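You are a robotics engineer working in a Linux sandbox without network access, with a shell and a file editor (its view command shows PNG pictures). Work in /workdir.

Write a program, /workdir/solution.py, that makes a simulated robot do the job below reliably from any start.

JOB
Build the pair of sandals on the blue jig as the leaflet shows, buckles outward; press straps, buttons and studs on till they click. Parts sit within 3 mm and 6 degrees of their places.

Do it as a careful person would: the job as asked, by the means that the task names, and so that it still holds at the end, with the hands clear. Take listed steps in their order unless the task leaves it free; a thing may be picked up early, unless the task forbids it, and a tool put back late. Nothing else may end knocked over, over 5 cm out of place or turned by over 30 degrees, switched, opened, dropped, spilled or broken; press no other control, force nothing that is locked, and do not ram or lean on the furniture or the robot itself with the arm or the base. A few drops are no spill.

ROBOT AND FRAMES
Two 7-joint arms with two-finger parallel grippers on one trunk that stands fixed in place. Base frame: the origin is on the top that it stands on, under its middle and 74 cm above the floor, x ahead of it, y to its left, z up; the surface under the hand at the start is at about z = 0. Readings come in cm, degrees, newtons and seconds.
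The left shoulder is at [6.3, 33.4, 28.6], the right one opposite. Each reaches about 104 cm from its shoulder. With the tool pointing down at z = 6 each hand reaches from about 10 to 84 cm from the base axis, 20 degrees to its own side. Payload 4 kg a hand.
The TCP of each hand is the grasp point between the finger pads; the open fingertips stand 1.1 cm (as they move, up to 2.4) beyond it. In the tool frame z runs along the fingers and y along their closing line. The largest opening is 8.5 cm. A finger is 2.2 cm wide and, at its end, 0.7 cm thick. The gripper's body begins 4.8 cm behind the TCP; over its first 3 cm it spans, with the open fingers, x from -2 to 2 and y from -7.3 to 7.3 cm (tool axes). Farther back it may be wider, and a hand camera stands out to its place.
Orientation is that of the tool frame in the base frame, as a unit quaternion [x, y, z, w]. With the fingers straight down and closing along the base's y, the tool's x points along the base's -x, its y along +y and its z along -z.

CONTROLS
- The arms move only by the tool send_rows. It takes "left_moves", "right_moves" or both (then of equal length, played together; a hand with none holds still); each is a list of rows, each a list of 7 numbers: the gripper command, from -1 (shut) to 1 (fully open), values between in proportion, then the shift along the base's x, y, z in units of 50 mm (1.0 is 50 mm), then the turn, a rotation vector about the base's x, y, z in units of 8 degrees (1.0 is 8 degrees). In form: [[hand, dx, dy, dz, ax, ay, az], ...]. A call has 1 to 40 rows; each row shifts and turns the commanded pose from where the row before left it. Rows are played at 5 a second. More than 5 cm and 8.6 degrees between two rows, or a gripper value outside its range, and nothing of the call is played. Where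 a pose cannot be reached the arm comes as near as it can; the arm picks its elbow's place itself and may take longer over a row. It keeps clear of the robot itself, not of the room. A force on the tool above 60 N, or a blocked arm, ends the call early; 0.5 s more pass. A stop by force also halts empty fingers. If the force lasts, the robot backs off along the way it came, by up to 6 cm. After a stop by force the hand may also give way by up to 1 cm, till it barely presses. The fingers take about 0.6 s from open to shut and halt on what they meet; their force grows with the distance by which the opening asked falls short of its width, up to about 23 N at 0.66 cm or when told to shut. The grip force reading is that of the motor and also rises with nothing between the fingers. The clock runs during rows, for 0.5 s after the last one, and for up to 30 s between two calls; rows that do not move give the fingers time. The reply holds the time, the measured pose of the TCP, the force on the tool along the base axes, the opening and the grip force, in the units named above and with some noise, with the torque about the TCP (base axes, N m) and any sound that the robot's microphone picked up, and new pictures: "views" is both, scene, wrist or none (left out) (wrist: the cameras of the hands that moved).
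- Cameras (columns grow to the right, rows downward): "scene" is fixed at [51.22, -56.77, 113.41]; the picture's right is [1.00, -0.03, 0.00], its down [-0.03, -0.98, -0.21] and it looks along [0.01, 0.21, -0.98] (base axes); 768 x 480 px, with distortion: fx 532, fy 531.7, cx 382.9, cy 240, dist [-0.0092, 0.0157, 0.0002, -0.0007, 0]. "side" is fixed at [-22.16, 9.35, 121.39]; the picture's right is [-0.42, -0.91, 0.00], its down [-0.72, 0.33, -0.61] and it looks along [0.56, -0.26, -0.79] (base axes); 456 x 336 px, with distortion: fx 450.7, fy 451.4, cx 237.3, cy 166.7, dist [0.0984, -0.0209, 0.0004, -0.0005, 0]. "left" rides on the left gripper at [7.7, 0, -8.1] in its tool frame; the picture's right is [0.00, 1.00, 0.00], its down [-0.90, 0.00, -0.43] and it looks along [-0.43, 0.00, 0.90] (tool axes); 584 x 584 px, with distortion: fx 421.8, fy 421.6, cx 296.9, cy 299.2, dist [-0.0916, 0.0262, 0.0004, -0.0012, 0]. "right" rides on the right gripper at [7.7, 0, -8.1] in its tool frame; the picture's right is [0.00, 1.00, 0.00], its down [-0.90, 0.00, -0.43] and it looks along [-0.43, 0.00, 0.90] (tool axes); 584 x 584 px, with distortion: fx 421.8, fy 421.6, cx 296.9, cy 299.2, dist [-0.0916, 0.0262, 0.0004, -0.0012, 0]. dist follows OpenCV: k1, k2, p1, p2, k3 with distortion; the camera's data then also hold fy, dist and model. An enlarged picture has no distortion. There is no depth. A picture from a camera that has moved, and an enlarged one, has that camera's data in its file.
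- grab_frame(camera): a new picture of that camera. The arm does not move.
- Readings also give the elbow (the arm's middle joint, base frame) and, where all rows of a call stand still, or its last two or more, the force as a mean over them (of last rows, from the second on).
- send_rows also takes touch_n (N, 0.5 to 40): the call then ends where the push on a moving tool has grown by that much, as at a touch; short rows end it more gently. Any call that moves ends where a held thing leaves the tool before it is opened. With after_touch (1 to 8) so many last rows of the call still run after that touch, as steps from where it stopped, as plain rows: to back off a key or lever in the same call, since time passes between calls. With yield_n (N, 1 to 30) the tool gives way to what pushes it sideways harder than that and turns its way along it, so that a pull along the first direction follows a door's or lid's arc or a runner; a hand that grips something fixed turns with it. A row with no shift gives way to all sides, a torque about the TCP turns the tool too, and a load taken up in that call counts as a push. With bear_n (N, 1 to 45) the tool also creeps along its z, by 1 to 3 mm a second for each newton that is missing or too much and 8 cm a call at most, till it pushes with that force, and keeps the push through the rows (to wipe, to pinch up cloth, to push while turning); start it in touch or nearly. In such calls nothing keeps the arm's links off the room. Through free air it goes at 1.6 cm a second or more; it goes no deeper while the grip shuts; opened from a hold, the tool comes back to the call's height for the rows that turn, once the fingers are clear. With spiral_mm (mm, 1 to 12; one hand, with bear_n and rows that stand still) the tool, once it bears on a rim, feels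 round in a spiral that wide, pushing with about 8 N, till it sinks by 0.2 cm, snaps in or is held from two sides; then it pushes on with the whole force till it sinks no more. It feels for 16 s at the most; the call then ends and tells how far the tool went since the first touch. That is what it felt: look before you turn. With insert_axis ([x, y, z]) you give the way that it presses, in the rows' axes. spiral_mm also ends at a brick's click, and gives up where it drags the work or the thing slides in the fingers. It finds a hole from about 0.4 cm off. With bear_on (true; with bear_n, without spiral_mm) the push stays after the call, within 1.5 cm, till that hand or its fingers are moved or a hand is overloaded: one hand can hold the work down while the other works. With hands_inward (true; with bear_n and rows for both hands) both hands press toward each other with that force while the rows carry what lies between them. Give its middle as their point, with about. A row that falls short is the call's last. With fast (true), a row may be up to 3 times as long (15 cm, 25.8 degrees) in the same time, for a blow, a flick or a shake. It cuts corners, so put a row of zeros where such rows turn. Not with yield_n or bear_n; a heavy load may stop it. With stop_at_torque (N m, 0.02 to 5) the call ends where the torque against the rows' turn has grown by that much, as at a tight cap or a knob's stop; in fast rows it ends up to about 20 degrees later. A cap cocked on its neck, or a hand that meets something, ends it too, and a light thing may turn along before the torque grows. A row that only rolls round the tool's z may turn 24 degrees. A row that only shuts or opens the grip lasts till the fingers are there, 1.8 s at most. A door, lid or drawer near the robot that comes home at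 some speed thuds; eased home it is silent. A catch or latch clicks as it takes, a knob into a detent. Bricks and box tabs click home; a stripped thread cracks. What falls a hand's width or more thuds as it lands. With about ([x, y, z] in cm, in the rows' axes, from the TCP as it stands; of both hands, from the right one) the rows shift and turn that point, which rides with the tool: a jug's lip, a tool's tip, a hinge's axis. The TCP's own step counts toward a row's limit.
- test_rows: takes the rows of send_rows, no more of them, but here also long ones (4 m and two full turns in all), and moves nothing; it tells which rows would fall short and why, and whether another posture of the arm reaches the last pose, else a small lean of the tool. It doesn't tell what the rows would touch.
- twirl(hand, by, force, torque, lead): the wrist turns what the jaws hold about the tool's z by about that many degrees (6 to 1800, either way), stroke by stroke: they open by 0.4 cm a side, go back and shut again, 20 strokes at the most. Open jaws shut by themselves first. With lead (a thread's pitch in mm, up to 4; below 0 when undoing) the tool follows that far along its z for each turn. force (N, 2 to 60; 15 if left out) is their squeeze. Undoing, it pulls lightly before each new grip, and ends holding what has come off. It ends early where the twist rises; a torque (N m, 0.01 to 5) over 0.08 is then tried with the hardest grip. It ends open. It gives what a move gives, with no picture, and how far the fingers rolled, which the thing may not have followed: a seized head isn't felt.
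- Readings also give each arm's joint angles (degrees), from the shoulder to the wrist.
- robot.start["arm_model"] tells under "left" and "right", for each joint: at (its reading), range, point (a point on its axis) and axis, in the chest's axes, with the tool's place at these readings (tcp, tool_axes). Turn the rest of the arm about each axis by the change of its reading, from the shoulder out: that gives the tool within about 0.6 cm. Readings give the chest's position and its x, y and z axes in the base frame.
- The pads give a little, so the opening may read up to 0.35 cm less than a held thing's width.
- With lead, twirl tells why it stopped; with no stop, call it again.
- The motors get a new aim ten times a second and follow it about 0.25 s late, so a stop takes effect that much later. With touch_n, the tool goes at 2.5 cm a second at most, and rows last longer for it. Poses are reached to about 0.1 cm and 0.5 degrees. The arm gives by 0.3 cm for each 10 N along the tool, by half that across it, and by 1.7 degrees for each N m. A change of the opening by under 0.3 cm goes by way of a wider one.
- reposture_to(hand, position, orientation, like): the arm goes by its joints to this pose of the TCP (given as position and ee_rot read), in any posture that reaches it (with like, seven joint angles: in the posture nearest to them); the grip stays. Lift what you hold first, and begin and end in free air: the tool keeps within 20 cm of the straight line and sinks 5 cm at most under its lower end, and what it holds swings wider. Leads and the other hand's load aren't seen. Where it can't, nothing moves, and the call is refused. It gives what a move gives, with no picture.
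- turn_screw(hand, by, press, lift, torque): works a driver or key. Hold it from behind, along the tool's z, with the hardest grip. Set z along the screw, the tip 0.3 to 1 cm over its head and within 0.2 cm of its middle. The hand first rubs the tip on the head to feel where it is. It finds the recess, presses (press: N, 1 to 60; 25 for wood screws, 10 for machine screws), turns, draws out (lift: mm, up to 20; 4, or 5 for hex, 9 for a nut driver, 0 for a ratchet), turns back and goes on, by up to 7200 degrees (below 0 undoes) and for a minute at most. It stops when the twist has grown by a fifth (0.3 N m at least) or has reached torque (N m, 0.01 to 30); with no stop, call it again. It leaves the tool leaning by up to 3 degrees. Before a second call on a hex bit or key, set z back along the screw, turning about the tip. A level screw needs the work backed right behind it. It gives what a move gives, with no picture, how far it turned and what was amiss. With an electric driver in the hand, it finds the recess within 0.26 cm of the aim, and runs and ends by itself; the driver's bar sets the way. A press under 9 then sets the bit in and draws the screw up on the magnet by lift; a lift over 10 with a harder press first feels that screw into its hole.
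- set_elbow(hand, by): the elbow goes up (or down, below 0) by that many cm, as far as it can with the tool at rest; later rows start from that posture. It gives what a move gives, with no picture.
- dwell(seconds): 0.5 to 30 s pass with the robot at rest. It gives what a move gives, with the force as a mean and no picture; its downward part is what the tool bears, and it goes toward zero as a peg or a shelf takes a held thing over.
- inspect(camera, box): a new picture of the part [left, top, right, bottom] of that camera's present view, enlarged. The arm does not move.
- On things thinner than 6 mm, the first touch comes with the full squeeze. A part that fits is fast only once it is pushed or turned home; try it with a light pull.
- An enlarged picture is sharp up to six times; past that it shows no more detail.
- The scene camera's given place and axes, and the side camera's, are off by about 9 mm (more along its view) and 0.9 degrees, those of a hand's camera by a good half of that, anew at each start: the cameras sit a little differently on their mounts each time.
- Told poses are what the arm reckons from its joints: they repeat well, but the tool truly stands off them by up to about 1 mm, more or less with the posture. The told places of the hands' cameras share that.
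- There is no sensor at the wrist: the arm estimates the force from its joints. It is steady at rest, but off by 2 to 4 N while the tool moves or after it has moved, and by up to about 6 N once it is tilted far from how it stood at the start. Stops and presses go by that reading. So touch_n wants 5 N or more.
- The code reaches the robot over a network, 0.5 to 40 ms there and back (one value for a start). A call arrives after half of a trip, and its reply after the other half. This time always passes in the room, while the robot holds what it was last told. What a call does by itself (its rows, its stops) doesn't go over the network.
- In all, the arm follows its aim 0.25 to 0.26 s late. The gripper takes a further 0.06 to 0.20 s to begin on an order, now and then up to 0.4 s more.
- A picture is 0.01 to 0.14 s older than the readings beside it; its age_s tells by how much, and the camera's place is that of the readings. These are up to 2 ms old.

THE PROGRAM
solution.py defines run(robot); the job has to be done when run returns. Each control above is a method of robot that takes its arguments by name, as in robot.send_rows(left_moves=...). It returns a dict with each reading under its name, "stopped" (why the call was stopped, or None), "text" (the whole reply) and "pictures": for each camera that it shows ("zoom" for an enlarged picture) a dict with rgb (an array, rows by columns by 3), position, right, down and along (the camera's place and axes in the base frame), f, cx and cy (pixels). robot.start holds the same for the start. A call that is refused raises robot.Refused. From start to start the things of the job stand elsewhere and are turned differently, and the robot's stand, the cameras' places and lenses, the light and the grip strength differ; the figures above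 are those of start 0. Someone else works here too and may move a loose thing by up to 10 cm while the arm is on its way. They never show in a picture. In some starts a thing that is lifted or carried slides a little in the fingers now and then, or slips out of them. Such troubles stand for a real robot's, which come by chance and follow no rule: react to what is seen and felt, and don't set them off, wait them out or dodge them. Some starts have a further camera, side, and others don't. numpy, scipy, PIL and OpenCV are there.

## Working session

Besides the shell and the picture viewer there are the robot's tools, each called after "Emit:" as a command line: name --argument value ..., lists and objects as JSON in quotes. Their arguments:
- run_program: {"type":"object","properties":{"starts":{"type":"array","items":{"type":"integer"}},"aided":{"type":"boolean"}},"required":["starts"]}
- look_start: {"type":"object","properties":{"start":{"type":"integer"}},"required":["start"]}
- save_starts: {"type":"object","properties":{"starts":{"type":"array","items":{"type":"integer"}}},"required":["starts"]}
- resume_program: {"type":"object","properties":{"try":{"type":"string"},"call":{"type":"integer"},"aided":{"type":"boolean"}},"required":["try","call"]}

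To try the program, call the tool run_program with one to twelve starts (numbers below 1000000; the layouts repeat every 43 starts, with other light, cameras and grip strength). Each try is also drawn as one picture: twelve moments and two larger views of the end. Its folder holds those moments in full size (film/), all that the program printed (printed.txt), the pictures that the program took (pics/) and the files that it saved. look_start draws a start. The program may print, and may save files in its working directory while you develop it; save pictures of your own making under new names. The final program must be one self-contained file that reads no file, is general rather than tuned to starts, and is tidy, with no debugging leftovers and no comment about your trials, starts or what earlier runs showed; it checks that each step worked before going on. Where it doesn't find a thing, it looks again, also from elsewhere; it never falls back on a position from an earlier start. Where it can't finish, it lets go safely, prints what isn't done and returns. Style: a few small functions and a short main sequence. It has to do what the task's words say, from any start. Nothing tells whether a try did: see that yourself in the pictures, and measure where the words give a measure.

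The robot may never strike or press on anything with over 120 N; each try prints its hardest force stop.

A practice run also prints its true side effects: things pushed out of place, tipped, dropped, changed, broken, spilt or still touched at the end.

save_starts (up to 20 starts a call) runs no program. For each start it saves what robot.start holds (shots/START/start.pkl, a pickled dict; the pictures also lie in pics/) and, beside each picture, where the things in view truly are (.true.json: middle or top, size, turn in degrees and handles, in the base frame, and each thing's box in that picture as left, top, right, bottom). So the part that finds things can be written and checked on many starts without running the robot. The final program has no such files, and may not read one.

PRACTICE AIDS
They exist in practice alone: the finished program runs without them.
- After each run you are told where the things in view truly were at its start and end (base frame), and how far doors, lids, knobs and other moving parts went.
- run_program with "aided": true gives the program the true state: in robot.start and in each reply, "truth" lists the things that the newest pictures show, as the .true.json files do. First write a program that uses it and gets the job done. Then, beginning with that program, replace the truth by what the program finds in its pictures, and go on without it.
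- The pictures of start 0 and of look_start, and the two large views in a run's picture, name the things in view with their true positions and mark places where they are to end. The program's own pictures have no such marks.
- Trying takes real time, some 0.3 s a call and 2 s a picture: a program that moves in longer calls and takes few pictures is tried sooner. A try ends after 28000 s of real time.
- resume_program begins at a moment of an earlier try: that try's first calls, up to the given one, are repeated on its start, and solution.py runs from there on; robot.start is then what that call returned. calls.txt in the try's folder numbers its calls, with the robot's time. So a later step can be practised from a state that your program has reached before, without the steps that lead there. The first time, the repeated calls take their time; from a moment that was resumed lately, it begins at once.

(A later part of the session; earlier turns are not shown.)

```bash
cd /workdir && cat src/d_bench.py src/e_know.py
```

```text
# ---------------------------------------------------------------- the workbench

POLE = [Thing(Shape('camera pole', 'black', [block(low, high)]), np.eye(4)) for low, high in (
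    ((-4.3, -4.3, 0), (4.3, 4.3, 5)), ((-3, -3, 0), (3, 3, 10)),
    ((-11, -2.7, 9), (7.2, 2.7, 12)), ((-3, -2, 12), (2, 2, 100)))]
DICE = np.random.default_rng(0)
CARRY_HEIGHT = 10.5
TIGHTEST = -0.35        # the least room that will do; the balls' radii hold a margin


def room_around(balls, things):
    """How far the balls (place, radius) stay from the boxes round the things; below 0 where they cut in."""
    room = np.inf
    for thing in things if len(balls) else ():
        local = thing.pose[:3, :3].T @ (balls[:, :3] - origin(thing.pose)).T
        low, high = thing.shape.boxes.transpose(1, 2, 0)[..., None]
        beyond = np.maximum(low - local[:, None], local[:, None] - high)
        gaps = norm(np.maximum(beyond, 0), axis=0) + np.minimum(beyond.max(0), 0)
        room = min(room, (gaps - balls[:, 3]).min())
    return room


def balls_of(thing):
    return np.insert(thing.corners[::len(thing.shape.corners) // 80 + 1], 3, 0.3, axis=1)


def strain(joints):
    """A cost that grows near the joints' limits, with the elbow drawn back and with the wrist straight."""
    spare = np.minimum(joints - JOINT_LOW, JOINT_HIGH - joints)
    return 3 * (np.maximum(12 - spare, 0).sum() + max(-joints[1], 0) + max(15 - abs(joints[5]), 0))


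def detours(start, goal):
    """Lists of postures from start to goal: direct, with the arm drawn up more and more, and then at random."""
    def drawn(joints, share, scatter=0):
        toward = (REST - joints) * [0, 1, 1, 1, 1, 1, 0] + DICE.normal(size=7) * scatter * [2, 1, 0, 1, 2, 1, 3]
        return np.clip(joints + share * toward, JOINT_LOW, JOINT_HIGH)

    yield [goal]
    for share in 0.1, 0.25, 0.5, 1:
        yield [drawn((start + goal) / 2, share), goal]
        yield [drawn(start, share), drawn(goal, share), goal]
    for first, second in DICE.uniform(0.1, 1, (80, 2)):
        yield [drawn(start, first, 20), drawn(goal, second, 20), goal]
        yield [drawn(start, first / 2, 30), drawn(start, 1), drawn(goal, 1), drawn(goal, second / 2, 30), goal]


class Bench:
    """Both arms and all that is known to stand around them."""

    def __init__(self, robot):
        self.robot = robot
        self.arms = [Arm(robot, 'left'), Arm(robot, 'right')]
        self.jig, self.fixtures, self.loose, self.mounted = None, list(POLE), [], []
        self.clutter = np.zeros((0, 3))     # points where the table is not bare
        self.cloth = np.zeros((0, 3))       # those of them that the cloth covers
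        self.balked = []                    # pick-ups that failed
        self.upset = set()                  # shapes of which a part may have turned over
        self.tightest = TIGHTEST            # less for a part that cannot be got at otherwise

    @property
    def clicks(self):
        return sum(arm.clicks for arm in self.arms)

    def things(self, *without):
        return [thing for thing in self.loose + self.mounted if thing not in without]

    def sight(self, view, thing, *extra):
        """What the view shows of one thing among the others."""
        others = [t for t in self.things(thing) if t in self.mounted or t.examined or t.credible]
        return Sight(view, thing.shape.colour, POLE[:3] + others + list(extra))

    def veil(self, point, eye):
        """A cost for looking at a point across the cloth."""
        return 25 * (norm((self.cloth - point - 6 * unit(eye - point))[:, :2], axis=1) < 3.5).sum()

    def stray(self, points):
        """How far points lie beyond the jig's surroundings, toward the table's edges."""
        return np.maximum(norm((points - self.jig.centre)[..., :2], axis=-1) - 28, 0)

    def other(self, arm):
        return self.arms[arm is self.arms[0]]

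    def choose_berth(self, arm):
        """Let an arm wait turned aside if the jig lies before it, as far as the walls allow."""
        before_it = abs(self.jig.centre[1] - arm.shoulder[1]) < 18
        for outward in range(50 if before_it else -12, -60, -10):
            arm.berth = outward * np.sign(arm.shoulder[1])
            if room_around(arm.skeleton(arm.parked)[1][16:], self.fixtures) > 6:
                break

    def clearance(self, arm, joints, gap=WIDE_OPEN, load=None, ignore=()):
        """The least room that the arm, with a load in its tool frame, has to spare in a posture."""
        tool, links = arm.skeleton(joints)
        hand = hand_points(round(gap, 1))
        hand = np.c_[apply(tool, hand[:, :3]), hand[:, 3]]
        if load:
            hand = np.vstack([hand, balls_of(Thing(load.shape, tool @ load.pose))])
        balls = np.vstack([hand, links[12:]])
        near = [t for t in self.things(*ignore) if norm(origin(t.pose - tool)) < 18 + t.shape.size.max() * 0.7]
        idle = self.other(arm).skeleton(self.other(arm).parked)[1]
        return min(room_around(balls, self.fixtures), room_around(balls[balls[:, 2] < 12] + [0, 0, 0.3, 0], near),
                   (cdist(balls[:, :3], idle[:, :3]) - idle[:, 3] - balls[:, 3:]).min(),
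                   cdist(hand[:, :3], links[:12, :3]).min() - 5.3, balls[balls[:, 3] > 0.5, 2].min() - 0.8)

    def route(self, arm, goal):
        """Postures that lead to the goal past the things in the way."""
        def room_at(joints):
            return self.clearance(arm, joints, arm.gap, arm.load)

        enough = 0.9 * min(1.5, room_at(arm.joints), room_at(goal)) - 0.1
        best_room, best = min(enough, 0) - 0.2, None
        for stops in detours(arm.joints, goal):
            way = [np.linspace(a, b, int(abs(b - a).max() / 12) + 5) for a, b in zip([arm.joints] + stops, stops)]
            rooms = list(takewhile(lambda room: room > best_room, map(room_at, DICE.permutation(np.vstack(way)))))
            if len(rooms) == sum(map(len, way)):
                best_room, best = min(rooms), stops
            if best_room > enough:
                break
        if best is None:
            raise Setback(f'the {arm.name} arm has no free way')
        return best

    def travel(self, arm, joints):
        """Take the arm through free air to a posture, with the other arm out of the way; gently with a load."""
        self.park(self.other(arm))
        for stop in self.route(arm, joints):
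            (arm.glide if arm.load else arm.swing)(stop)

    def park(self, arm):
        if abs(arm.joints - arm.parked).max() > 8:
            for stop in self.route(arm, arm.parked):
                arm.swing(stop)

    def effort(self, arm, joints):
        """The cost of going to a posture from where the arms are."""
        idle = self.other(arm)
        return abs(joints - arm.joints).max() + abs(idle.joints - idle.parked).max() + strain(joints)

    def look(self, point, width, distance, dislike, arms=None):
        """Go and look at a point. dislike rates an aim: a pose at the camera with z toward the point."""
        options = []
        for lean, bearing, roll in product((5, 20, 35, 50), range(0, 360, 30), range(0, 360, 30)):
            aim = frame(point, lean * heading(bearing)) @ frame(distance * Z, 180 * heading(roll / 2))
            for arm in arms or self.arms:
                joints = arm.posture(aim @ frame(turn=17 * Y) @ frame(-origin(arm.mount)))
                if joints is not None:
                    options.append((dislike(aim) + self.effort(arm, joints), arm, joints, origin(aim)))
        columns = np.vstack([arm.skeleton(REST)[1][:12, :3] for arm in self.arms])
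        for _, arm, joints, eye in sorted(options, key=lambda option: option[0])[:300]:
            ray = np.linspace(point, eye, 20)[2 if width < 40 else 14:]
            in_view = room_around(np.insert(ray, 3, 1.5, axis=1), self.fixtures) > 0 and cdist(ray, columns).min() > 6.5
            if in_view and self.clearance(arm, joints) > 2.5:
                with suppress(Setback):
                    self.travel(arm, joints)
                    return arm.picture(point, width)
        raise Setback('there is no place to look from')


# ---------------------------------------------------------------- getting to know the place

def jig_sightings(robot):
    """Places of large blue patches in the first pictures, the likeliest first."""
    patches = []
    for picture in robot.start['pictures'].values():
        view = View(picture)
        patches += [(area, view.on_level(middle, 1)) for _, middle, area in Sight(view, 'blue').blobs()]
    return [place for area, place in sorted(patches, key=lambda patch: -patch[0])
            if area > 30 and place[0] > 12 and norm(place) < 90]


def find_jig(bench):
    for place in jig_sightings(bench.robot)[:3] + [40 * heading(a) for a in (0, -45, 45)]:
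        view = bench.look(place, 70, 48, lambda aim: 4 * slant(aim))
        for jig in recognise(Sight(view, 'blue'), [JIG]):
            if jig.support > 0.2:
                return jig
    raise Setback('the jig is nowhere to be seen')


def jig_views(bench, arm):
    """Views of the jig from near and far, each with the hand turned another way."""
    views = []

    def dislike(aim):
        return 4 * abs(slant(aim) - 20) + 300 * max([0] + [aim[:3, 1] @ view.tool[:3, 1] for view in views])

    for distance in 32, 32, 19, 19, 32, 19:
        views.append(bench.look(bench.jig.centre, 30, distance, dislike, [arm]))
    return views


def calibrate(arm, jig, views):
    """Find how the hand's camera truly sits, and the jig's exact pose."""
    marks = []
    for view in views:
        sight = Sight(view, 'blue')
        seen = fit(fit(jig, [sight], (2, 2, 1, 0, 0, 3), 2.0), [sight], (1, 1, 1, 2, 2, 2), 0.4)
        points, planes, found = sight.edges(seen, 0.1)
        if seen.support > 0.25:
            marks.append((view.tool, apply(inv(seen.pose), points[found]), planes[found] @ view.pose[:3, :3]))
    if len(marks) < 3:
        raise Setback(f'the {arm.name} camera cannot make out the jig')

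    def poses(x):
        return CAMERA_MOUNT @ frame(x[:3], x[3:6]), jig.pose @ frame((*x[6:8], 0), x[8] * Z)

    def misses(x):
        mount, pose = poses(x)
        off = [(apply(inv(tool @ mount) @ pose, points) * planes).sum(1) for tool, points, planes in marks]
        return np.r_[np.concatenate(off), 0.02 * x]

    arm.mount, jig.pose = poses(least_squares(misses, np.zeros(9)).x)


def survey_views(bench, spread=0.5):
    """Views of the table all round the jig; the camera goes this share of the way out from above the jig."""
    views = []
    for x, y in (-36, -17), (-36, 17), (0, 22), (30, 17), (30, -17), (0, -22):
        point, eye = apply(bench.jig.pose, [[x, y, 0], [spread * x, spread * y - 4, 48]])
        views.append(bench.look(point, 60, 50, lambda aim: 10 * norm(origin(aim) - eye)))
    return views


def best_place(views, shape, poses):
    """Of these poses, the one at which the shape's rim best parts its colour from the table's."""
    poses, score = np.array(poses), 0
    for view, side in product(views, (-1, 1)):
        points = (shape.rims[:, :3] + 0.6 * side * shape.rims[:, 3:6]) @ poses[:, :3, :3].transpose(0, 2, 1)
        shares = sample(view.channel(shape.colour), view.project(points + poses[:, None, :3, 3]))
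        if side < 0:
            inside = shares
        else:
            score += np.nansum(np.clip(inside - shares, -0.15, 0.15), axis=1)
    return Thing(shape, poses[score.argmax()])


def find_room(views, jig):
    """The wall behind the jig, the one to its right, and the leaflet that leans between them."""
    back, side = (best_place(views, WALL, [jig.pose @ frame(turn=(bearing + skew) * Z) @ frame(far * Y)
                                           for skew in range(-6, 7) for far in np.arange(30, 60, 0.4)])
                  for bearing in (0, -90))
    places = product(np.arange(-16, 20, 0.8), np.arange(-30, -12, 0.8), (-3, 0, 3))
    leaflet = best_place(views, LEAFLET, [back.pose @ frame((x, y, 0), skew * Z) @ frame(turn=50 * X) for x, y, skew in places])
    return [back, side, leaflet]


def plausible(bench, thing):
    """Whether a part could lie there: near the jig, and not within the table, a wall or the leaflet."""
    x, y, _ = apply(inv(bench.jig.pose), thing.centre)
    room = room_around(np.r_[thing.centre, 0][None], bench.fixtures)
    return abs(x) < 66 and abs(y) < 48 and min(room, underside(thing)) > -0.5


def same_place(thing, other):
    """Whether two sightings are likely to be of one part."""
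    apart = norm((other.centre - thing.centre)[:2])
    return other.shape.colour == thing.shape.colour and apart < min(3.5, 0.8 + thing.shape.size[0] / 2)


def take_stock(bench, view, colours):
    """Add the parts that a view shows to the loose ones; of two in one place, the better fit stays."""
    for colour in colours:
        sight = Sight(view, colour, POLE[:3] + bench.mounted + [thing for thing in bench.loose if thing.examined])
        for thing in recognise(sight, [shape for shape in PARTS if shape.colour == colour]):
            rivals = [other for other in bench.loose if same_place(thing, other) and not other.examined]
            if all(thing.support > rival.support for rival in rivals) and plausible(bench, thing):
                bench.loose = [other for other in bench.loose if other not in rivals] + [thing]


def forget_doubtful(bench):
    bench.loose = [t for t in bench.loose if t.examined or t.support > (0.3 if t.shape.period == 360 else 0.6)]


def find_clutter(bench, views):
    """Note the points round the jig at which no view shows bare table, and which of them the cloth covers."""
    cells, bare, amber = apply(bench.jig.pose, np.mgrid[-60:48:0.5, -45:37:0.5, 0:1].T[0]), False, False
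    for view in views:
        shades = np.nan_to_num(np.log(sample(view.rgb, view.project(cells)) + 0.02), nan=-9)
        grey, shade = np.ptp(shades, axis=2) < 0.17, shades.mean(2)
        even = cv2.morphologyEx(shade, cv2.MORPH_GRADIENT, np.ones((3, 3))) < 0.2
        bare |= grey & even & (abs(shade - np.median(shade[grey & (shade > -3)])) < 0.55)
        tinted = np.uint8(sample(view.channel('amber'), view.project(cells)) > 0.8)
        amber |= cv2.morphologyEx(tinted, cv2.MORPH_OPEN, np.ones((7, 7))) > 0
    bench.clutter, bench.cloth = cells[::2, ::2][~bare[::2, ::2]], cells[::2, ::2][amber[::2, ::2]]
    for thing in bench.loose:
        if thing.pose[2, 3] < 0.5 and thing.support > 0.6:
            offsets = abs(apply(inv(thing.pose), bench.clutter) - thing.shape.centre)
            bench.clutter = bench.clutter[(offsets > thing.shape.size / 2 + 1.5).any(1)]


def get_to_know(bench):
    """Find the jig, the room and the loose parts, and calibrate both hands' cameras."""
    bench.jig = find_jig(bench)
    bench.mounted.append(bench.jig)
    views = survey_views(bench)
    bench.fixtures = POLE + find_room(views, bench.jig)
    for arm in bench.arms:
        bench.choose_berth(arm)
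    for arm in sorted(bench.arms, key=lambda arm: arm is not views[-1].arm):
        calibrate(arm, bench.jig, jig_views(bench, arm))
    bench.fixtures = POLE + find_room(views, bench.jig)
    for view in views:
        take_stock(bench, view, sorted({shape.colour for shape in PARTS}))
    forget_doubtful(bench)
    find_clutter(bench, views)


def face_buckle(bench, thing, views):
    """Turn an arched strap round if its buckle is on the other leg, which takes a view of one leg from outside."""
    across = thing.pose[:3, 0] * np.sign(thing.shape.buckle[0])

    def sideways(camera):
        return unit(origin(camera) - thing.centre) @ across

    view = max(views, key=lambda view: abs(sideways(view.pose)))
    if abs(sideways(view.pose)) < 0.3:
        view = bench.look(thing.centre, 12, 28, lambda aim: 1500 * max(0.5 - abs(sideways(aim)), 0))
    side, pose = np.sign(sideways(view.pose)), fit(thing, [bench.sight(view, thing)], ON_TABLE, 0.4).pose
    spot = thing.shape.buckle * [side, side, 1] + block((0, -0.25, -0.15), (0, 0.25, 0.15))
    bare = np.nanmedian(sample(view.channel('pink'), view.project(apply(pose, spot)))) > 0.4
    if bare == (side > 0):
        thing.pose = thing.pose @ frame(turn=180 * Z)


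def shows_underside(bench, thing):
    """Whether a round part that lies flat shows the sharp edge that only its underside has."""
    view = bench.look(thing.centre, thing.shape.size[0] + 2, 19, lambda aim: 600 * norm(np.cross(aim[:3, 2], thing.pose[:3, 2])))
    pose = fit(thing, [bench.sight(view, thing)], ON_TABLE, 0.3).pose
    face = thing.shape.size[2] * Z * (lean(pose) < 90)
    on, off = (sample(view.rgb, view.project(apply(pose, circle(radius, face, 6)))) for radius in thing.shape.under_edge)
    return np.median((off[:, 1] + 0.05) / (on[:, 1] + 0.05)) < 0.935


def close_view(bench, thing, *earlier):
    """A slanting view of a thing, from another side than the earlier ones."""
    rays = [unit(thing.centre - origin(view.pose)) for view in earlier]

    def dislike(aim):
        end_on = max(0.42 - abs(aim[:3, 2] @ thing.pose[:3, 0]), 0) if thing.shape in ARCHES and not rays else 0
        alike = sum(max(aim[:3, 2] @ ray - 0.8, 0) for ray in rays)
        return 5 * abs(slant(aim) - 30) + 600 * end_on + 2500 * alike + bench.veil(thing.centre, origin(aim))

    return bench.look(thing.centre, norm(thing.shape.size) + 5, 28, dislike)


def levelled(thing):
    """The thing set quite upright if it leans no more than a fit may err."""
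    return thing.leaning(0) if lean(thing.pose) < min(25 / norm(thing.shape.size), 6) else thing


def make_out(sights, guess):
    """The part that two sights show near a guess: as parts are laid out if that fits, or else however it lies."""
    shapes = [shape for shape in PARTS if shape.colour == guess.shape.colour]
    found = [fit_both(thing, sights, ON_TABLE, 0.3) for thing in recognise(sights[0], shapes)]
    sure = [thing for thing in found if thing.certain]
    if sure:
        return min(sure, key=lambda thing: norm(thing.centre - guess.centre))
    fallen = [thing for masks in zip(*map(Sight.masks, sights)) for thing in recognise_fallen(sights, masks, shapes)]
    askew = [fit_both(thing, sights, ANYHOW, 0.4) for thing in fallen + [guess]]
    return levelled(max(found + askew, key=lambda t: t.support + 0.04 * (t in found) + 0.04 * (lean(t.pose) < 20)))


def examine(bench, guess):
    """Look from two sides at what was seen from afar, and return what is there now."""
    try:
        views = [close_view(bench, guess)]
        views.append(close_view(bench, guess, *views))
    finally:
        bench.loose.remove(guess)
    sights = [bench.sight(view, guess) for view in views]
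    thing = make_out(sights, guess)
    if not (thing.credible and plausible(bench, thing)):
        return None
    if thing.shape in bench.upset and thing.shape.under_edge and abs(thing.pose[2, 2]) > 0.7:
        if shows_underside(bench, thing) != (lean(thing.pose) > 90):
            thing = levelled(fit_both(thing.turned(180 * thing.pose[:3, 0]), sights, ANYHOW, 0.4))
    bench.loose = [other for other in bench.loose if not same_place(thing, other)] + [thing]
    thing.examined = True
    if thing.shape in ARCHES and lean(thing.pose) < 1:
        face_buckle(bench, thing, views)
    return thing


def locate(bench, shapes):
    """A loose part of one of these shapes, freshly measured. What is gone is sought nearby, then everywhere."""
    colours = {shape.colour for shape in shapes}

    def promise(thing):
        if thing.examined:
            return thing.support + (2 if thing.certain else -2)
        return thing.support if thing.shape in shapes else 0.8 - thing.support

    for spread in None, 0.3, 0.75:
        if spread:
            bench.loose = [thing for thing in bench.loose if thing.certain or thing.shape.colour not in colours]
            for view in survey_views(bench, spread):
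                take_stock(bench, view, colours)
        while guesses := [t for t in bench.loose if t.shape in shapes or t.shape.colour in colours and not t.examined]:
            guess = max(guesses, key=promise)
            with suppress(Setback):
                thing = examine(bench, guess)
                if thing and thing.shape in shapes and (thing.certain or guess.examined):
                    forget_doubtful(bench)
                    return thing
                if guess.examined:
                    take_stock(bench, bench.look(guess.centre, 44, 42, lambda aim: 3 * slant(aim)), colours)
    raise Setback(f'the {shapes[0].name} is nowhere to be seen')
```

```bash
cd /workdir && cat src/f_plan.py
```

```text
# ---------------------------------------------------------------- planning a carry

STEEPEST = 60       # the tool's greatest slant near the table
PLAY = 0.9          # how much wider than a part the fingers open


@dataclass(eq=False)
class Seat:
    """The place where a part belongs."""
    shape: Shape
    base: 'Seat'            # the seat of what it is mounted on; None on the table
    offset: np.ndarray      # its pose on that
    entry: float = 0.0      # how far above the seat it first meets what guides it
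    floor: float = 0.0      # how high the surface around it stands above its underside
    clicks: bool = False
    thing: Thing = None     # the part, once it is there

    @property
    def pose(self):
        return self.base.thing.pose @ self.offset if self.base else self.offset


@dataclass
class Reach:
    """One end of a carry: the tool's pose at the part, and the one above it where free air begins."""
    arm: Arm
    grip: Grip
    hold: np.ndarray        # the tool in the part's frame
    low: np.ndarray
    lift: float             # how far it goes straight up from there
    high: np.ndarray
    joints: np.ndarray
    cost: float
    seat: Seat = None
    grounded: bool = False  # whether the fingertips have to go right down to what the part lies on


def holds(part, grip):
    """The tool poses, in the part's frame, for a grip: either way round, and tilted about the closing line.

    A tilted finger bears with its lower corner, and one that is all but upright with one side of its pad.
    """
    point, depth, up = grip.point, grip.depth, Z
    if lean(part.pose) > 30:
        point, depth, up = point + 0.4 * Z * (lean(part.pose) < 135), min(0.5, part.shape.size[2] / 2), part.pose[2, :3]
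    for flip, tilt in product((-90, 90), (0, 1, -1, 10, -10, 20, -20, 30, -30, 40, -40, 49, -49, 58, -58)):
        cos, sin, _ = heading(abs(tilt))
        sunk = depth + min(sin, 0.14)
        behind = sunk * sin / cos
        chord = min(behind + sunk * cos / max(sin, 0.01), 2.2 / cos)
        from_corner = grip.span / 2 + 0.5 if abs(tilt) == 1 else chord / 2 - behind
        hold, side = frame(point, (grip.angle + flip) * Z), np.copysign(1, tilt)
        hold = hold @ frame(turn=np.degrees(np.arctan2(up @ hold[:3, 0], up[2])) * Y)
        if chord >= grip.span:
            corner = frame((side * from_corner, 0, -sunk), (180 + tilt) * Y)
            yield hold @ corner @ frame((1.1 * side, 0, -fingertip(grip.width)))


def fouls(shape, grip, hold):
    """Whether some other piece of the part is in the fingers' way."""
    x, y, z = apply(inv(hold), shape.corners).T
    return np.any((abs(x) < 1.1) & (abs(abs(y) - grip.width / 2 - 1.3) < 0.7) & (z < fingertip(grip.width)))


def lowest_tip(tool, gap):
    return apply(tool, np.vstack(finger_blocks(gap)))[:, 2].min()


def reach_for(bench, arm, part, grip, hold, lift, ignore):
    """How the arm gets to a part in this hold and away with it, straight up at first; None if it cannot."""
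    low, load = part.pose @ hold, Thing(part.shape, inv(hold))
    joints = arm.posture(low)
    if joints is None or slant(low) > STEEPEST:
        return None
    room = bench.clearance(arm, joints, min(grip.width + PLAY, WIDE_OPEN), ignore=ignore)
    start = raised(low, lift)
    back = low[:3, 2] / low[2, 2] * max(CARRY_HEIGHT - underside(part) - lift, 1.5)
    rises = sorted((back, back + 6 * unit(part.centre * [1, 1, 0]), back * Z),
                   key=lambda rise: bench.stray(part.centre + rise) > bench.stray(part.centre) + 2)
    for rise in rises if room > bench.tightest else ():
        way = [arm.posture(frame(share * rise) @ start) for share in (0.25, 0.6, 1)]
        if all(posture is not None for posture in way):
            rooms = [room] + [bench.clearance(arm, posture, grip.width, load, ignore) for posture in way]
            rooms.append(bench.clearance(arm, way[-1], ignore=ignore) - 0.3)
            if min(rooms) > bench.tightest and min(rooms[-2:]) > TIGHTEST:
                cost = 5 * max(slant(low), 2 * slant(low) - 48) + strain(joints) + strain(way[-1])
                cost += 150 * max(1.2 - min(rooms), 0) ** 2
                return Reach(arm, grip, hold, low, lift, frame(rise) @ start, way[-1], cost)
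    return None


def tip_left(hold):
    """How far a part in this hold is still tipped over when it is laid down, to settle as upright as can be."""
    limit = STEEPEST - 1 if hold[2, 0] > 0 else 44      # the camera needs room when it is underneath
    return max(slant(hold) - limit, 72) if slant(hold) > limit else 0


def doubt(bench, reach):
    """A cost for clutter under the fingertips or before the camera, and for being like pick-ups that failed here."""
    width, low = reach.grip.width, reach.low
    tips = apply(low, [(0, side * (width / 2 + PLAY), fingertip(width)) for side in (1, -1)])
    likeness = [(low[:3, 1] @ old.low[:3, 1]) ** 2 * (width == old.grip.width)
                + (reach.arm is old.arm and abs(reach.joints - old.joints).max() < 40)
                for old in bench.balked if norm(origin(low - old.low)) < 3]
    veil = bench.veil(tips.mean(0), origin(low @ CAMERA_MOUNT))
    return 20 * (cdist(tips, bench.clutter) < 1.6).sum() + veil / 2 + 300 * sum(likeness)


def pick_ups(bench, part, grips, ignore):
    """All the ways to pick a part up as it lies, the most promising first."""
    on_rest = len(part.shape.levels) > 1 and abs(underside(part) - part.shape.levels[0]) < 0.3
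    floor = max(underside(part) - 0.7 * on_rest, 0)
    choices = [(grip.risk + 16 * tip_left(hold) + 40 * (0.5 < slant(hold) < 2), grip, hold)
               for grip in grips if grip.leans[0] <= lean(part.pose) < grip.leans[1] for hold in holds(part, grip)]
    for risk, grip, hold in sorted(choices, key=lambda choice: choice[0] + 5 * slant(part.pose @ choice[2])):
        low = part.pose @ hold
        lack = max(floor + 0.1 - lowest_tip(low, grip.width), 0)
        hold = inv(part.pose) @ raised(low, lack)
        glances_off = part.shape.under_edge and abs(low[2, 1]) > 0.2 and lack > 0
        if lack > (0.25 if lean(part.pose) < 1 else 0.8) or glances_off or fouls(part.shape, grip, hold):
            continue
        for arm in bench.arms:
            if reach := reach_for(bench, arm, part, grip, hold, 1.8, ignore):
                cost = reach.cost + risk + doubt(bench, reach) + bench.effort(arm, reach.joints) / 6
                yield replace(reach, cost=cost, grounded=lack > 0)


def set_downs(bench, pick, seat, ignore):
    """All the ways to put a part that is held like this into a seat."""
    if seat.base:
        level = seat.pose[2, 3] + seat.floor + 0.7
        ignore = ignore + [seat.base.thing] + [t for t in bench.mounted if t.pose[2, 3] + t.shape.size[2] < level]
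    for spin in range(0, 360, seat.shape.period if seat.base else 360):
        part = Thing(seat.shape, seat.pose @ frame(turn=spin * Z))
        short = max(underside(part) + seat.floor - lowest_tip(part.pose @ pick.hold, pick.grip.width), 0)
        if short < (0.1 if seat.base else 1.5):
            if reach := reach_for(bench, pick.arm, part, pick.grip, pick.hold, seat.entry + short + 1, ignore):
                swing = abs(reach.joints - pick.joints).max()
                yield replace(reach, seat=seat, cost=reach.cost + 200 * short + swing / 5 + 15 * bench.stray(part.centre))


def best_carry(bench, part, seat, ignore):
    """The cheapest way for an upright part into a seat, as cost, pick-up and set-down."""
    best = np.inf, None, None
    for pick in pick_ups(bench, part, [grip for grip in part.shape.grips if grip.mounts], ignore):
        if 5 * slant(pick.low) + pick.grip.risk + 30 > best[0]:
            break
        if pick.cost + 5 * slant(pick.low) + 25 < best[0]:
            for put in set_downs(bench, pick, seat, ignore):
                best = min(best, (pick.cost + put.cost, pick, put), key=itemgetter(0))
    return best


def free_spots(bench, part, lie):
    """Seats on the bare table with room for a part that lies like this, the handiest first."""
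    taken = np.vstack([bench.clutter] + [balls_of(thing)[:, :3] for thing in bench.things()]) * [1, 1, 0]
    grid = apply(bench.jig.pose, [(x, y, 0) for x, y in product(range(-38, 39, 2), range(-34, 25, 2))])
    rooms = np.minimum(KDTree(taken).query(grid)[0],
                       [room_around(np.r_[spot + Z, 0][None], [bench.jig] + bench.fixtures) for spot in grid])
    away = cdist(grid[:, :2], [arm.shoulder[:2] for arm in bench.arms])
    merit = np.minimum(rooms, part.shape.size.max() / 2 + 6) - np.maximum(abs(away - 46) - 14, 0).min(1)
    merit = np.where((rooms > part.shape.size[0] / 2 + 2) & (away.min(1) > 16), merit - bench.stray(grid) / 2, -np.inf)
    lying = Thing(part.shape, lie)
    for _ in range(10):
        spot = grid[merit.argmax()]
        for yaw in range(0, 360, 45) if np.isfinite(merit.max()) else ():
            pose = frame(spot, yaw * Z) @ frame(-np.r_[lying.centre[:2], underside(lying)]) @ lie
            there = Thing(part.shape, pose)
            if min(room_around(np.insert(taken, 3, 0, axis=1), [there]), room_around(balls_of(there), [bench.jig])) > 2:
                yield Seat(part.shape, None, pose)
        merit[norm(grid - spot, axis=1) < 10] = -np.inf


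def onward_cost(bench, part, seat, ignore):
    """What it takes to go on with a part that is laid down like this; one that is tipped settles on its side."""
    if lean(part.pose) < 1:
        return best_carry(bench, part, seat, ignore)[0] if seat else 0
    picks = pick_ups(bench, part.leaning(90), part.shape.grips, ignore)
    return next((pick.cost - 150 for pick in picks), np.inf)


def best_stop(bench, part, picks, seat):
    """The cheapest way to a spot from which the part is easier to bring to its seat, as for best_carry."""
    best = np.inf, None, None
    for rank, pick in enumerate(sorted(picks, key=lambda reach: reach.cost)[:24]):
        if best[1] and (rank > 5 or pick.cost + 150 > best[0]):
            break
        lie = frame(turn=tip_left(pick.hold) * unit(np.cross(Z, pick.hold[:3, 2])))
        puts = [put for stop in free_spots(bench, part, lie) for put in set_downs(bench, pick, stop, [part])]
        for tried, put in enumerate(sorted(puts, key=lambda reach: reach.cost)):
            if pick.cost + put.cost + 120 + 8 * tried < best[0]:
                onward = onward_cost(bench, Thing(part.shape, put.seat.pose), seat, [part])
                best = min(best, (pick.cost + put.cost + min(onward, 1200), pick, put), key=itemgetter(0))
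    return best


def plan_carry(bench, part, seat=None):
    """Pick-up and set-down of the next carry: into the seat if that can be, or else to a handier spot."""
    cost, pick, put = best_carry(bench, part, seat, [part]) if seat and lean(part.pose) < 1 else (np.inf, None, None)
    if cost > 700:
        picks = islice(pick_ups(bench, part, part.shape.grips, [part]), 80)
        _, pick, put = min((cost - 350, pick, put), best_stop(bench, part, picks, seat), key=itemgetter(0))
    return pick, put
```

```bash
cd /workdir && cat src/g_work.py src/z_dev.py; cat build.sh ed.py
```

```text
# ---------------------------------------------------------------- handling the parts

DITHER = 0.11 * np.array([[0, 0], [0, 0], [-1, 0], [1, 0], [0, 1], [0, -1], [-2, 0], [2, 0]])


def level_axes(tool):
    """Axes with z up and y along the closing line."""
    return frame(turn=np.degrees(np.arctan2(-tool[0, 1], tool[1, 1])) * Z)


def check_load(bench, arm):
    """See how the part sits in the fingers, in case it has slid; returns the view."""
    held = Thing(arm.load.shape, arm.tool @ arm.load.pose)
    view = arm.picture(held.centre - 1.5 * Z, norm(held.shape.size) + 6)
    held.pose = view.tool @ arm.load.pose
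    sight, axes, large = bench.sight(view, held), level_axes(view.tool), held.shape.size.max() > 4
    seen = fit(held, [sight], (0.3, 0.1, 0.15 * (slant(view.pose) > 45), 0, 0, 2), 0.3, axes)
    if arm.load.examined or lean(held.pose) > 10:
        held.support = sight.support(held) + 0.08
        slid = [fit(held, [sight], (0.4, 0.1, *large * np.array([0.1, 1, 1]) * ease, 1.5), 0.3 * ease, axes)
                for ease in (1, 3)]
        seen = best_of([held, seen, slid[0], replace(slid[1], support=slid[1].support - 0.08)], 1)[0]
    arm.load = Thing(held.shape, inv(view.tool) @ seen.pose, seen.support, examined=True)
    return view


def withdraw(reach):
    reach.arm.slide(raised(reach.arm.aim, reach.lift), reach.high)


def let_go(reach):
    arm = reach.arm
    arm.load = None
    arm.open_to(max(arm.gap, reach.grip.width) + PLAY)
    withdraw(reach)
    arm.open_to(WIDE_OPEN)


def pick_up(bench, part, reach):
    """Look once more from just above the part, grip it and lift it."""
    arm, start = reach.arm, raised(reach.low, reach.lift)
    bench.balked.append(reach)
    bench.travel(arm, reach.joints)
    arm.opening = min(reach.grip.width + PLAY, WIDE_OPEN)
    rise = part.corners[:, 2].max() + 0.7 - lowest_tip(start, arm.opening)
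    arm.slide(start + np.clip(rise / (reach.high - start)[2, 3], 0, 1) * (reach.high - start), touch_n=10)
    view = arm.picture(part.centre, norm(part.shape.size) + 2)
    seen = fit(part, [bench.sight(view, part)], (0.3, 0.3, 0.15, 0, 0, 20) if slant(view.pose) > 45 else ON_TABLE, 0.4)
    if seen.support < 0.55 * part.support:
        let_go(reach)
        raise Setback(f'the {part.shape.name} is no longer where it was')
    low = seen.pose @ reach.hold
    if arm.slide(raised(low, reach.lift), low, pace=0.4, touch_n=10):
        if reach.grounded:
            arm.lower(0.3, 5)
            arm.ease_off()
        arm.open_to(0)
    bench.loose.remove(part)
    if abs(arm.gap - reach.grip.width + 0.1) < 0.45 and not arm.empty:
        arm.load = Thing(part.shape, frame(origin(inv(arm.tool) @ low) * [1, 0, 1]) @ inv(reach.hold))
        check_load(bench, arm)
    leeway = 0.19 if part.shape in ARCHES and lean(part.pose) < 1 else 0.6      # a buckle on the other leg exceeds it
    if not arm.load or arm.load.support < 0.35 * part.support or abs((arm.load.pose @ reach.hold)[1, 3]) > leeway:
        bench.loose.append(part)
        let_go(reach)
        raise Setback(f'the fingers missed the {part.shape.name}')
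    bench.balked.pop()
    withdraw(reach)


def lay_down(bench, reach):
    """Leave the held part on the table."""
    arm, part = reach.arm, Thing(reach.seat.shape, reach.seat.pose, 1.0, examined=True)
    bench.travel(arm, reach.joints)
    check_load(bench, arm)
    if not arm.slide(raised(part.pose @ inv(arm.load.pose), reach.lift), touch_n=10):
        bench.clutter = np.vstack([bench.clutter, part.centre])
        withdraw(reach)
        raise Setback(f'there is no room to lay the {part.shape.name} down')
    arm.lower(reach.lift + 0.6, 6)
    let_go(reach)
    bench.loose.append(part)


def aim_at(bench, arm, seat):
    """Measure the held part and what it goes on, both in one picture."""
    view = check_load(bench, arm)
    base, held = seat.base.thing, Thing(seat.shape, view.tool @ arm.load.pose)
    seen = fit(base, [bench.sight(view, base, held)], (0.3, 0.3, 0 if base.shape in ARCHES else 0.1, 0, 0, 1), 0.45)
    return (seen if seen.support > 0.4 else base).pose @ seat.offset


def insert(arm, seat, home):
    """Lower the held part into its seat, and press it home if it went in. True if it is seated."""
    clicks = arm.clicks

    def seated(leeway=0.15):
        return arm.clicks > clicks if seat.clicks else (arm.tool - home)[2, 3] < leeway

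    arm.slide(raised(home, seat.entry + 0.35), pace=0.4, touch_n=10)
    arm.lower(seat.entry + 0.4, 7)
    if not seated() and (arm.tool - home)[2, 3] < seat.entry - 0.22:
        arm.press(seated, 16 if seat.clicks else 10)
    return seated(0.28)


def lies_home(bench, arm, part):
    """Whether a part that was just let go of is seen to lie fully down in its seat."""
    views = [arm.picture(part.centre, norm(part.shape.size) + 4)]
    views.append(close_view(bench, part, *views))
    seen = fit_both(part, [bench.sight(view, part) for view in views], (0.3, 0.3, 0.3, 3, 3, 10), 0.5)
    return seen.support > 0.25 and (seen.support < 0.5 or (seen.corners - part.corners)[:, 2].max() < 0.38)


def mount(bench, reach):
    """Put the held part into its seat, aiming afresh and a little aside after each miss."""
    arm, seat = reach.arm, reach.seat
    spin = inv(seat.pose) @ reach.low @ inv(reach.hold)
    axes = level_axes(reach.low)[:3, :2]
    hover = frame(axes @ [0, 1.6 * (seat.shape in FOOTBEDS)] + (seat.entry + 0.8) * Z)
    bench.travel(arm, reach.joints)
    check_load(bench, arm)
    part = Thing(seat.shape, seat.pose @ spin, 1.0, examined=True)
    for dither in DITHER:
        if arm.load.support < 0.35 or not arm.slide(hover @ part.pose @ inv(arm.load.pose), touch_n=10):
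            break
        pose = aim_at(bench, arm, seat) @ spin
        part.pose = raised(pose, (part.pose - pose)[2, 3])
        home = frame(axes @ dither) @ pose @ inv(arm.load.pose)
        if insert(arm, seat, home):
            let_go(reach)
            bench.loose.append(part)
            if not (seat.clicks or lies_home(bench, arm, part)):
                raise Setback(f'the {seat.shape.name} does not lie as it should')
            seat.thing = part
            bench.mounted.append(bench.loose.pop())
            return
        arm.slide(raised(home, seat.entry + 0.5), pace=0.5)
    withdraw(reach)
    raise Setback(f'the {seat.shape.name} does not go in as it is held')


def free_hand(bench, pick, seat):
    """After a setback, lay aside what the hand still holds, or note where it fell."""
    arm = pick.arm
    for _ in range(3):
        if arm.load and not arm.empty:
            grasp = replace(pick, hold=inv(arm.load.pose), joints=arm.joints)
            with suppress(Setback):
                if put := best_stop(bench, arm.load, [grasp], seat)[2]:
                    lay_down(bench, put)
    if arm.load:
        part, arm.load, start = arm.load, None, arm.aim
        if not arm.empty:
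            arm.lower(start[2, 3], 7)
        part.pose = arm.tool @ part.pose
        bench.loose.append(Thing(part.shape, raised(part.pose, -underside(part)), 1.0, examined=True))
        arm.open_to(WIDE_OPEN)
        arm.slide(start)


def carry(bench, part, seat):
    """Mount a part, or make that easier: bring it to a handier spot, or else clear its neighbour away."""
    pick, put = plan_carry(bench, part, seat)
    if pick is None and len(bench.loose) > 1:
        others = [thing for thing in bench.loose if thing is not part]
        neighbour = min(others, key=lambda thing: room_around(balls_of(part), [thing]))
        if room_around(balls_of(part), [neighbour]) < 5 and (neighbour := examine(bench, neighbour)):
            part, seat, (pick, put) = neighbour, None, plan_carry(bench, neighbour)
    bench.tightest = TIGHTEST if pick else max(bench.tightest - 0.3, -0.95)
    if pick is None:
        raise Setback(f'neither hand can get at the {part.shape.name}')
    try:
        pick_up(bench, part, pick)
        (mount if put.seat is seat else lay_down)(bench, put)
    except Setback:
        bench.upset.add(part.shape)
        free_hand(bench, pick, seat)
        raise


def press_again(bench, part):
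    """Press on a mounted part with the fingertips, in case it is the one that was heard to pop."""
    grip = Grip((0, -0.5, 5.2), 0, 4.1, 0) if part.shape in HEEL_STRAPS else Grip(part.shape.size[2] * Z, 0, 0, 0)
    reaches = [reach_for(bench, arm, part, grip, hold, 1.5, bench.mounted)
               for arm, hold in product(bench.arms, holds(part, grip))]
    for reach in sorted(filter(None, reaches), key=lambda reach: reach.cost)[:1]:
        arm, clicks = reach.arm, bench.clicks
        bench.travel(arm, reach.joints)
        arm.open_to(grip.width)
        if arm.slide(raised(reach.low, 1), touch_n=10):
            arm.lower(1.2, 7)
            arm.press(lambda: bench.clicks > clicks, 14)
        withdraw(reach)
        arm.open_to(WIDE_OPEN)


# ---------------------------------------------------------------- the job

def seats_of(jig, side):
    """The seats of the left (0) or right (1) sandal, in the leaflet's order."""
    def at(x, y, z):
        return frame((x if side else -x, y, z))

    sole = Seat(SOLES[side], Seat(JIG, None, jig.pose, thing=jig), at(6.15, 0.33, 1.0), 1.1)
    middle = Seat(MIDDLE_STRAPS[side], sole, at(0.042, -0.685, 0.6), 1.1, 1.1, True)
    toe = Seat(TOE_STRAPS[side], sole, at(0.008, 4.106, 0.6), 1.1, 1.1, True)
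    return [sole,
            Seat(CUSHION, sole, at(*POCKET[:2], 1.1), 0.6, 0.6),
            Seat(FOOTBEDS[side], sole, at(0, 0, 1.7), 0.6),
            Seat(HEEL_STRAPS[side], sole, at(-0.022, -5.082, 0.6), 1.1, 1.1, True),
            middle, toe,
            Seat(LARGE_FLOWER, toe, at(0, 0, 4.53), 1.67),
            Seat(SMALL_FLOWER, toe, at(0, 0, 5.03), 1.17),
            Seat(BUTTONS[side], toe, at(0, 0, 5.56), 0.64, clicks=True),
            Seat(STUDS[side], middle, at(0, 0, 6.04), 0.66, clicks=True)]


def do_step(bench, seats):
    """Fill the like seats of both sandals, beginning afresh after each setback."""
    for _ in range(20):
        part = locate(bench, [seat.shape for seat in seats if seat.thing is None])
        vacant = [seat for seat in seats if seat.thing is None and seat.shape is part.shape]
        try:
            carry(bench, part, min(vacant, key=lambda seat: norm(origin(seat.pose) - part.centre)))
        except Setback as setback:
            print(f'Setback: {setback}.')
        if all(seat.thing for seat in seats):
            return
    raise Setback('a step failed again and again')


def make_fast(bench, seats):
    """See to it that as many joints have clicked as there are straps, buttons and studs in place."""
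    parts = [seat.thing for seat in seats if seat.clicks and seat.thing]
    for part in 2 * parts[::-1]:
        if bench.clicks < len(parts):
            with suppress(Setback):
                press_again(bench, part)
    return bench.clicks >= len(parts)


def run(robot):
    bench, steps = Bench(robot), []
    try:
        get_to_know(bench)
        steps = list(zip(seats_of(bench.jig, 0), seats_of(bench.jig, 1)))
        for seats in steps:
            do_step(bench, seats)
            fast = make_fast(bench, sum(steps, ()))
        print('Both sandals are built.' if fast else 'Not done: a joint came apart and did not click again.')
    except Setback as setback:
        missing = ', '.join(seat.shape.name for seat in sum(steps, ()) if seat.thing is None)
        print(f'Not done, since {setback}. Still to be mounted: {missing or "all parts"}.')
    for arm in bench.arms:
        with suppress(Setback):
            bench.park(arm)
# ---- dev
import pickle, time, traceback, re
np.set_printoptions(precision=2, suppress=True, linewidth=200)
LOG=[]; T0=time.time(); NPIC=[0]
def ps(T):
    return '%s %s'%(origin(T).round(2),Rotation.from_matrix(T[:3,:3]).as_euler('ZYX',degrees=True)[::-1].round(1))
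class Rec:
    def __init__(s,robot):
        s.r=robot; s.start=robot.start; s.Refused=robot.Refused; s.t=0; s.n=0
    def __getattr__(s,name):
        def call(**kw):
            s.n+=1
            try: r=getattr(s.r,name)(**kw)
            except s.Refused as e:
                LOG.append((name,kw,str(e))); print('  REFUSED',name,str(e)[:150],np.round(kw.get('like',0))); raise
            q={k:v for k,v in r.items() if k!='pictures'}
            q['pictures']={c:dict(p,rgb=cv2.imencode('.jpg',p['rgb'],[1,97,cv2.IMWRITE_JPEG_SAMPLING_FACTOR,cv2.IMWRITE_JPEG_SAMPLING_FACTOR_444])[1]) for c,p in (r.get('pictures') or {}).items()}
            LOG.append((name,kw,q)); s.t=r.get('time',s.t)
            if name=='inspect': NPIC[0]+=1
            elif name in('send_rows','reposture_to'):
                h=kw.get('hand') or ('left' if 'left_moves' in kw else 'right')
                extra=[l for l in r['text'].split('\n') if l and not l.startswith(('left_','right_','time','chest','truth','left joints','right joints','head pan','stops so far'))]
                print('   #%d t%.0f %s %s p%s F%s gap %.2f'%(s.n,s.t,name[:4],h[0],np.array(r[h+'_position']),np.array(r[h+'_contact_force']).round(0),r[h+'_finger_gap']),np.round(r[h+'_joint angles']).astype(int) if name[0]=='r' else '',re.sub(r'stopped in row \d+ .\w+ hand.: the force on the tool changed.*got','TOUCH',' '.join(extra))[:200])
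            return r
        return call
VIEWS=[]; FITS=[]
def pk(t): return (t.shape.name,t.pose.copy(),float(t.support))
_vi=View.__init__
def _v(s,picture,arm=None):
    _vi(s,picture,arm); s.n=len(LOG)
    if arm: VIEWS.append(dict(n=s.n,arm=arm.name,gap=arm.gap,gains=s.gains))
View.__init__=_v
_si=Sight.__init__
def _s(s,view,colour,others=(),*a,**k): _si(s,view,colour,others,*a,**k); s.others=[pk(t) for t in others if t not in POLE]
Sight.__init__=_s
_fit=fit
def fit(thing,sights,slack,reach,axes=np.eye(4)):
    out=_fit(thing,sights,slack,reach,axes); who=__import__('sys')._getframe(1).f_code.co_name
    if who not in('<listcomp>','<genexpr>','recognise','recognise_fallen','fit_both','check_load'):
        FITS.append(dict(who=who,a=pk(thing),b=pk(out),sights=[(s.view.n,s.others) for s in sights],slack=slack,reach=reach,axes=axes,n=sights[-1].view.n))
        print('  fit #%d %s %s %s %.2f'%(sights[-1].view.n,who,thing.shape.name,ps(inv(thing.pose)@out.pose),out.support))
    return out
_recognise=recognise
def recognise(sight,*a,**k):
    who=__import__('sys')._getframe(1).f_code.co_name
    for t in _recognise(sight,*a,**k):
        FITS.append(dict(who='recognise',a=pk(t),b=pk(t),sights=[(sight.view.n,sight.others)],n=sight.view.n))
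        yield t
SNAP=[]
def snap(tag,**k):
    b=BENCH; SNAP.append(dict(tag=tag,n=len(LOG),fix=[t.pose for t in b.fixtures[4:]],loose=[pk(t)+(t.examined,) for t in b.loose],mounted=[pk(t) for t in b.mounted],clutter=b.clutter,cloth=b.cloth,balked=[],replies=[{k:v for k,v in a.reply.items() if k!='pictures'} for a in b.arms],**k))
def logfit(who,a,b,sights):
    FITS.extend(dict(who=who,a=pk(a),b=pk(b),sights=[(s.view.n,s.others) for s in sights[:i+1]],n=sights[i].view.n) for i in range(len(sights)))
_mo=make_out
def make_out(sights,guess):
    c=time.process_time(); t=_mo(sights,guess); logfit('make_out',guess,t,sights)
    print('  see #%d #%d %s (%.2f) -> %s %s %.2f cpu %.1f'%(sights[0].view.n,sights[1].view.n,guess.shape.name,guess.support,t.shape.name,ps(t.pose),t.support,time.process_time()-c)); return t
_su=shows_underside
def shows_underside(bench,t):
    u=_su(bench,t); T=[x['tilt'] for x in LOG[-1][2].get('truth') or [] if 'tilt' in x and norm(np.array(x.get('centre',[0,0,99]))-t.centre)<1]
    print('  FLIP #%d'%len(LOG),t.shape.name,u,T,'WRONG' if T and (T[0]>90)!=u else ''); return u
_fb=fit_both
def fit_both(thing,sights,*a):
    t=_fb(thing,sights,*a)
    if __import__('sys')._getframe(1).f_code.co_name=='lies_home':
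        logfit('lies_home',thing,t,sights); print('  HOME #%d %s %s dz %.2f sup %.2f'%(sights[1].view.n,t.shape.name,ps(inv(thing.pose)@t.pose),(t.corners-thing.corners)[:,2].max(),t.support))
    return t
_cl=check_load
def check_load(bench,arm):
    a=arm.load; v=_cl(bench,arm); A,B=(replace(t,pose=v.tool@t.pose) for t in (a,arm.load)); ax=level_axes(v.tool)[:3,:3]
    FITS.append(dict(who='check_load',a=pk(A),b=pk(B),sights=[(v.n,[pk(t) for t in bench.things()])],n=v.n))
    print('  load #%d %s %s %.2f'%(v.n,(B.centre-A.centre)@ax,(turn_of(B.pose@inv(A.pose))@ax).round(1),B.support)); return v
_pc=plan_carry
def plan_carry(bench,part,seat=None):
    snap('plan',part=bench.loose.index(part),seat=seat and seat.pose); c=time.process_time(); pick,put=_pc(bench,part,seat)
    if time.time()-T0>LIMIT: raise TimeoutError
    if pick is None:
        print('NOPLAN',part.shape.name,ps(part.pose)); NOPLAN.append(1)
        if len(NOPLAN)>2: NOPLAN.clear(); raise KeyError
        return pick,put
    print('PLAN',part.shape.name,ps(part.pose),round(part.support,2),pick.arm.name,'tilt',round(slant(pick.low)),'cost',round(pick.cost),round(put.cost),'home' if put.seat is seat else 'RELAY '+ps(put.seat.pose),'cpu %.1f'%(time.process_time()-c)); return pick,put
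_in=insert
def insert(arm,seat,home):
    n=len(LOG); ok=_in(arm,seat,home); T=[l[2] for l in LOG[n:]]; h=arm.name
    print('  INS',seat.shape.name,'OK' if ok else 'MISS','#%d'%n,(np.array(T[0][h+'_position'])-origin(home))@level_axes(home)[:3,:2],' '.join('%.2f/%.0f%s'%(r[h+'_position'][2]-home[2,3],r[h+'_contact_force'][2],'<%s>'%r['heard'] if r.get('heard') else '') for r in T[1:])); return ok
_pa=press_again
def press_again(bench,part): print('! PRESS AGAIN',part.shape.name); _pa(bench,part)
NOPLAN=[]; LIMIT=3300; SEEN=[]; DROP=0.3
_pu=pick_up
def pick_up(bench,part,reach):
    _pu(bench,part,reach); arm=reach.arm; key=(part.shape.name,len(bench.mounted))
    if 'truth' in bench.robot.start and key not in SEEN:
        SEEN.append(key); rng=np.random.default_rng([len(SEEN),int(abs(bench.jig.centre[1])*100)])
        if rng.random()<DROP*(0.4 if part.shape.rims is not None else 1):
            print('! DROP',part.shape.name); load=arm.load; arm.load=None; a=arm.aim
            t=frame(origin(a),rng.uniform(0,25)*heading(rng.uniform(0,360)))@frame(-origin(a))@a
            if (q:=arm.posture(t)) is not None and bench.clearance(arm,q)>2.5: arm.slide(t)
            arm.open_to(arm.gap+1.5); arm.load=load; arm.open_to(0)
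_ds=do_step
def do_step(bench,seats):
    seats=[s for s in seats if s.base.thing]
    try: seats and _ds(bench,seats)
    except (Setback,KeyError) as e: print('Not done (dev):',[s.shape.name for s in seats if not s.thing],e)
_bi=Bench.__init__
def _b(s,robot):
    global BENCH; _bi(s,robot); BENCH=s
Bench.__init__=_b
_run=run
def run(robot):
    rec=Rec(robot); import sys; out=sys.stdout
    if type(robot).__name__!='Replay': sys.stdout=open('log.txt','w',buffering=1)
    try: _run(rec)
    except Exception: traceback.print_exc(file=__import__('sys').stdout)
    finally:
        if type(robot).__name__!='Replay':
            pickle.dump((robot.start,LOG),open('log.pkl','wb'))
        pickle.dump(SNAP,open('snap.pkl','wb'))
        pickle.dump((VIEWS,FITS,{a.name:a.mount for a in BENCH.arms}),open('fits.pkl','wb'))
        if type(robot).__name__!='Replay':
            sys.stdout=out; print(''.join([l for l in open('log.txt') if l.startswith(('Not','Trace','Setb','Both')) and 'slipped' not in l][-4:]),end='')
        print('END sim %.0f real %.0f cpu %.0f pics %d'%(rec.t,time.time()-T0,time.process_time(),NPIC[0]))
cd /workdir; cat src/[a-y]_*.py > core.py; if [ "$1" = final ]; then cp core.py solution.py; else cat core.py src/z_dev.py > solution.py; fi; python3 -c "import solution"
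def sub(f,*pairs):
    f='/workdir/src/'+f; s=open(f).read()
    for a,b in zip(pairs[::2],pairs[1::2]):
        assert s.count(a)==1,(s.count(a),a)
        s=s.replace(a,b)
    open(f,'w').write(s)
def between(f,a,b,new):
    f='/workdir/src/'+f; s=open(f).read(); i=s.index(a); j=s.index(b,i+1) if b else len(s)
    open(f,'w').write(s[:i]+new+s[j:])
```

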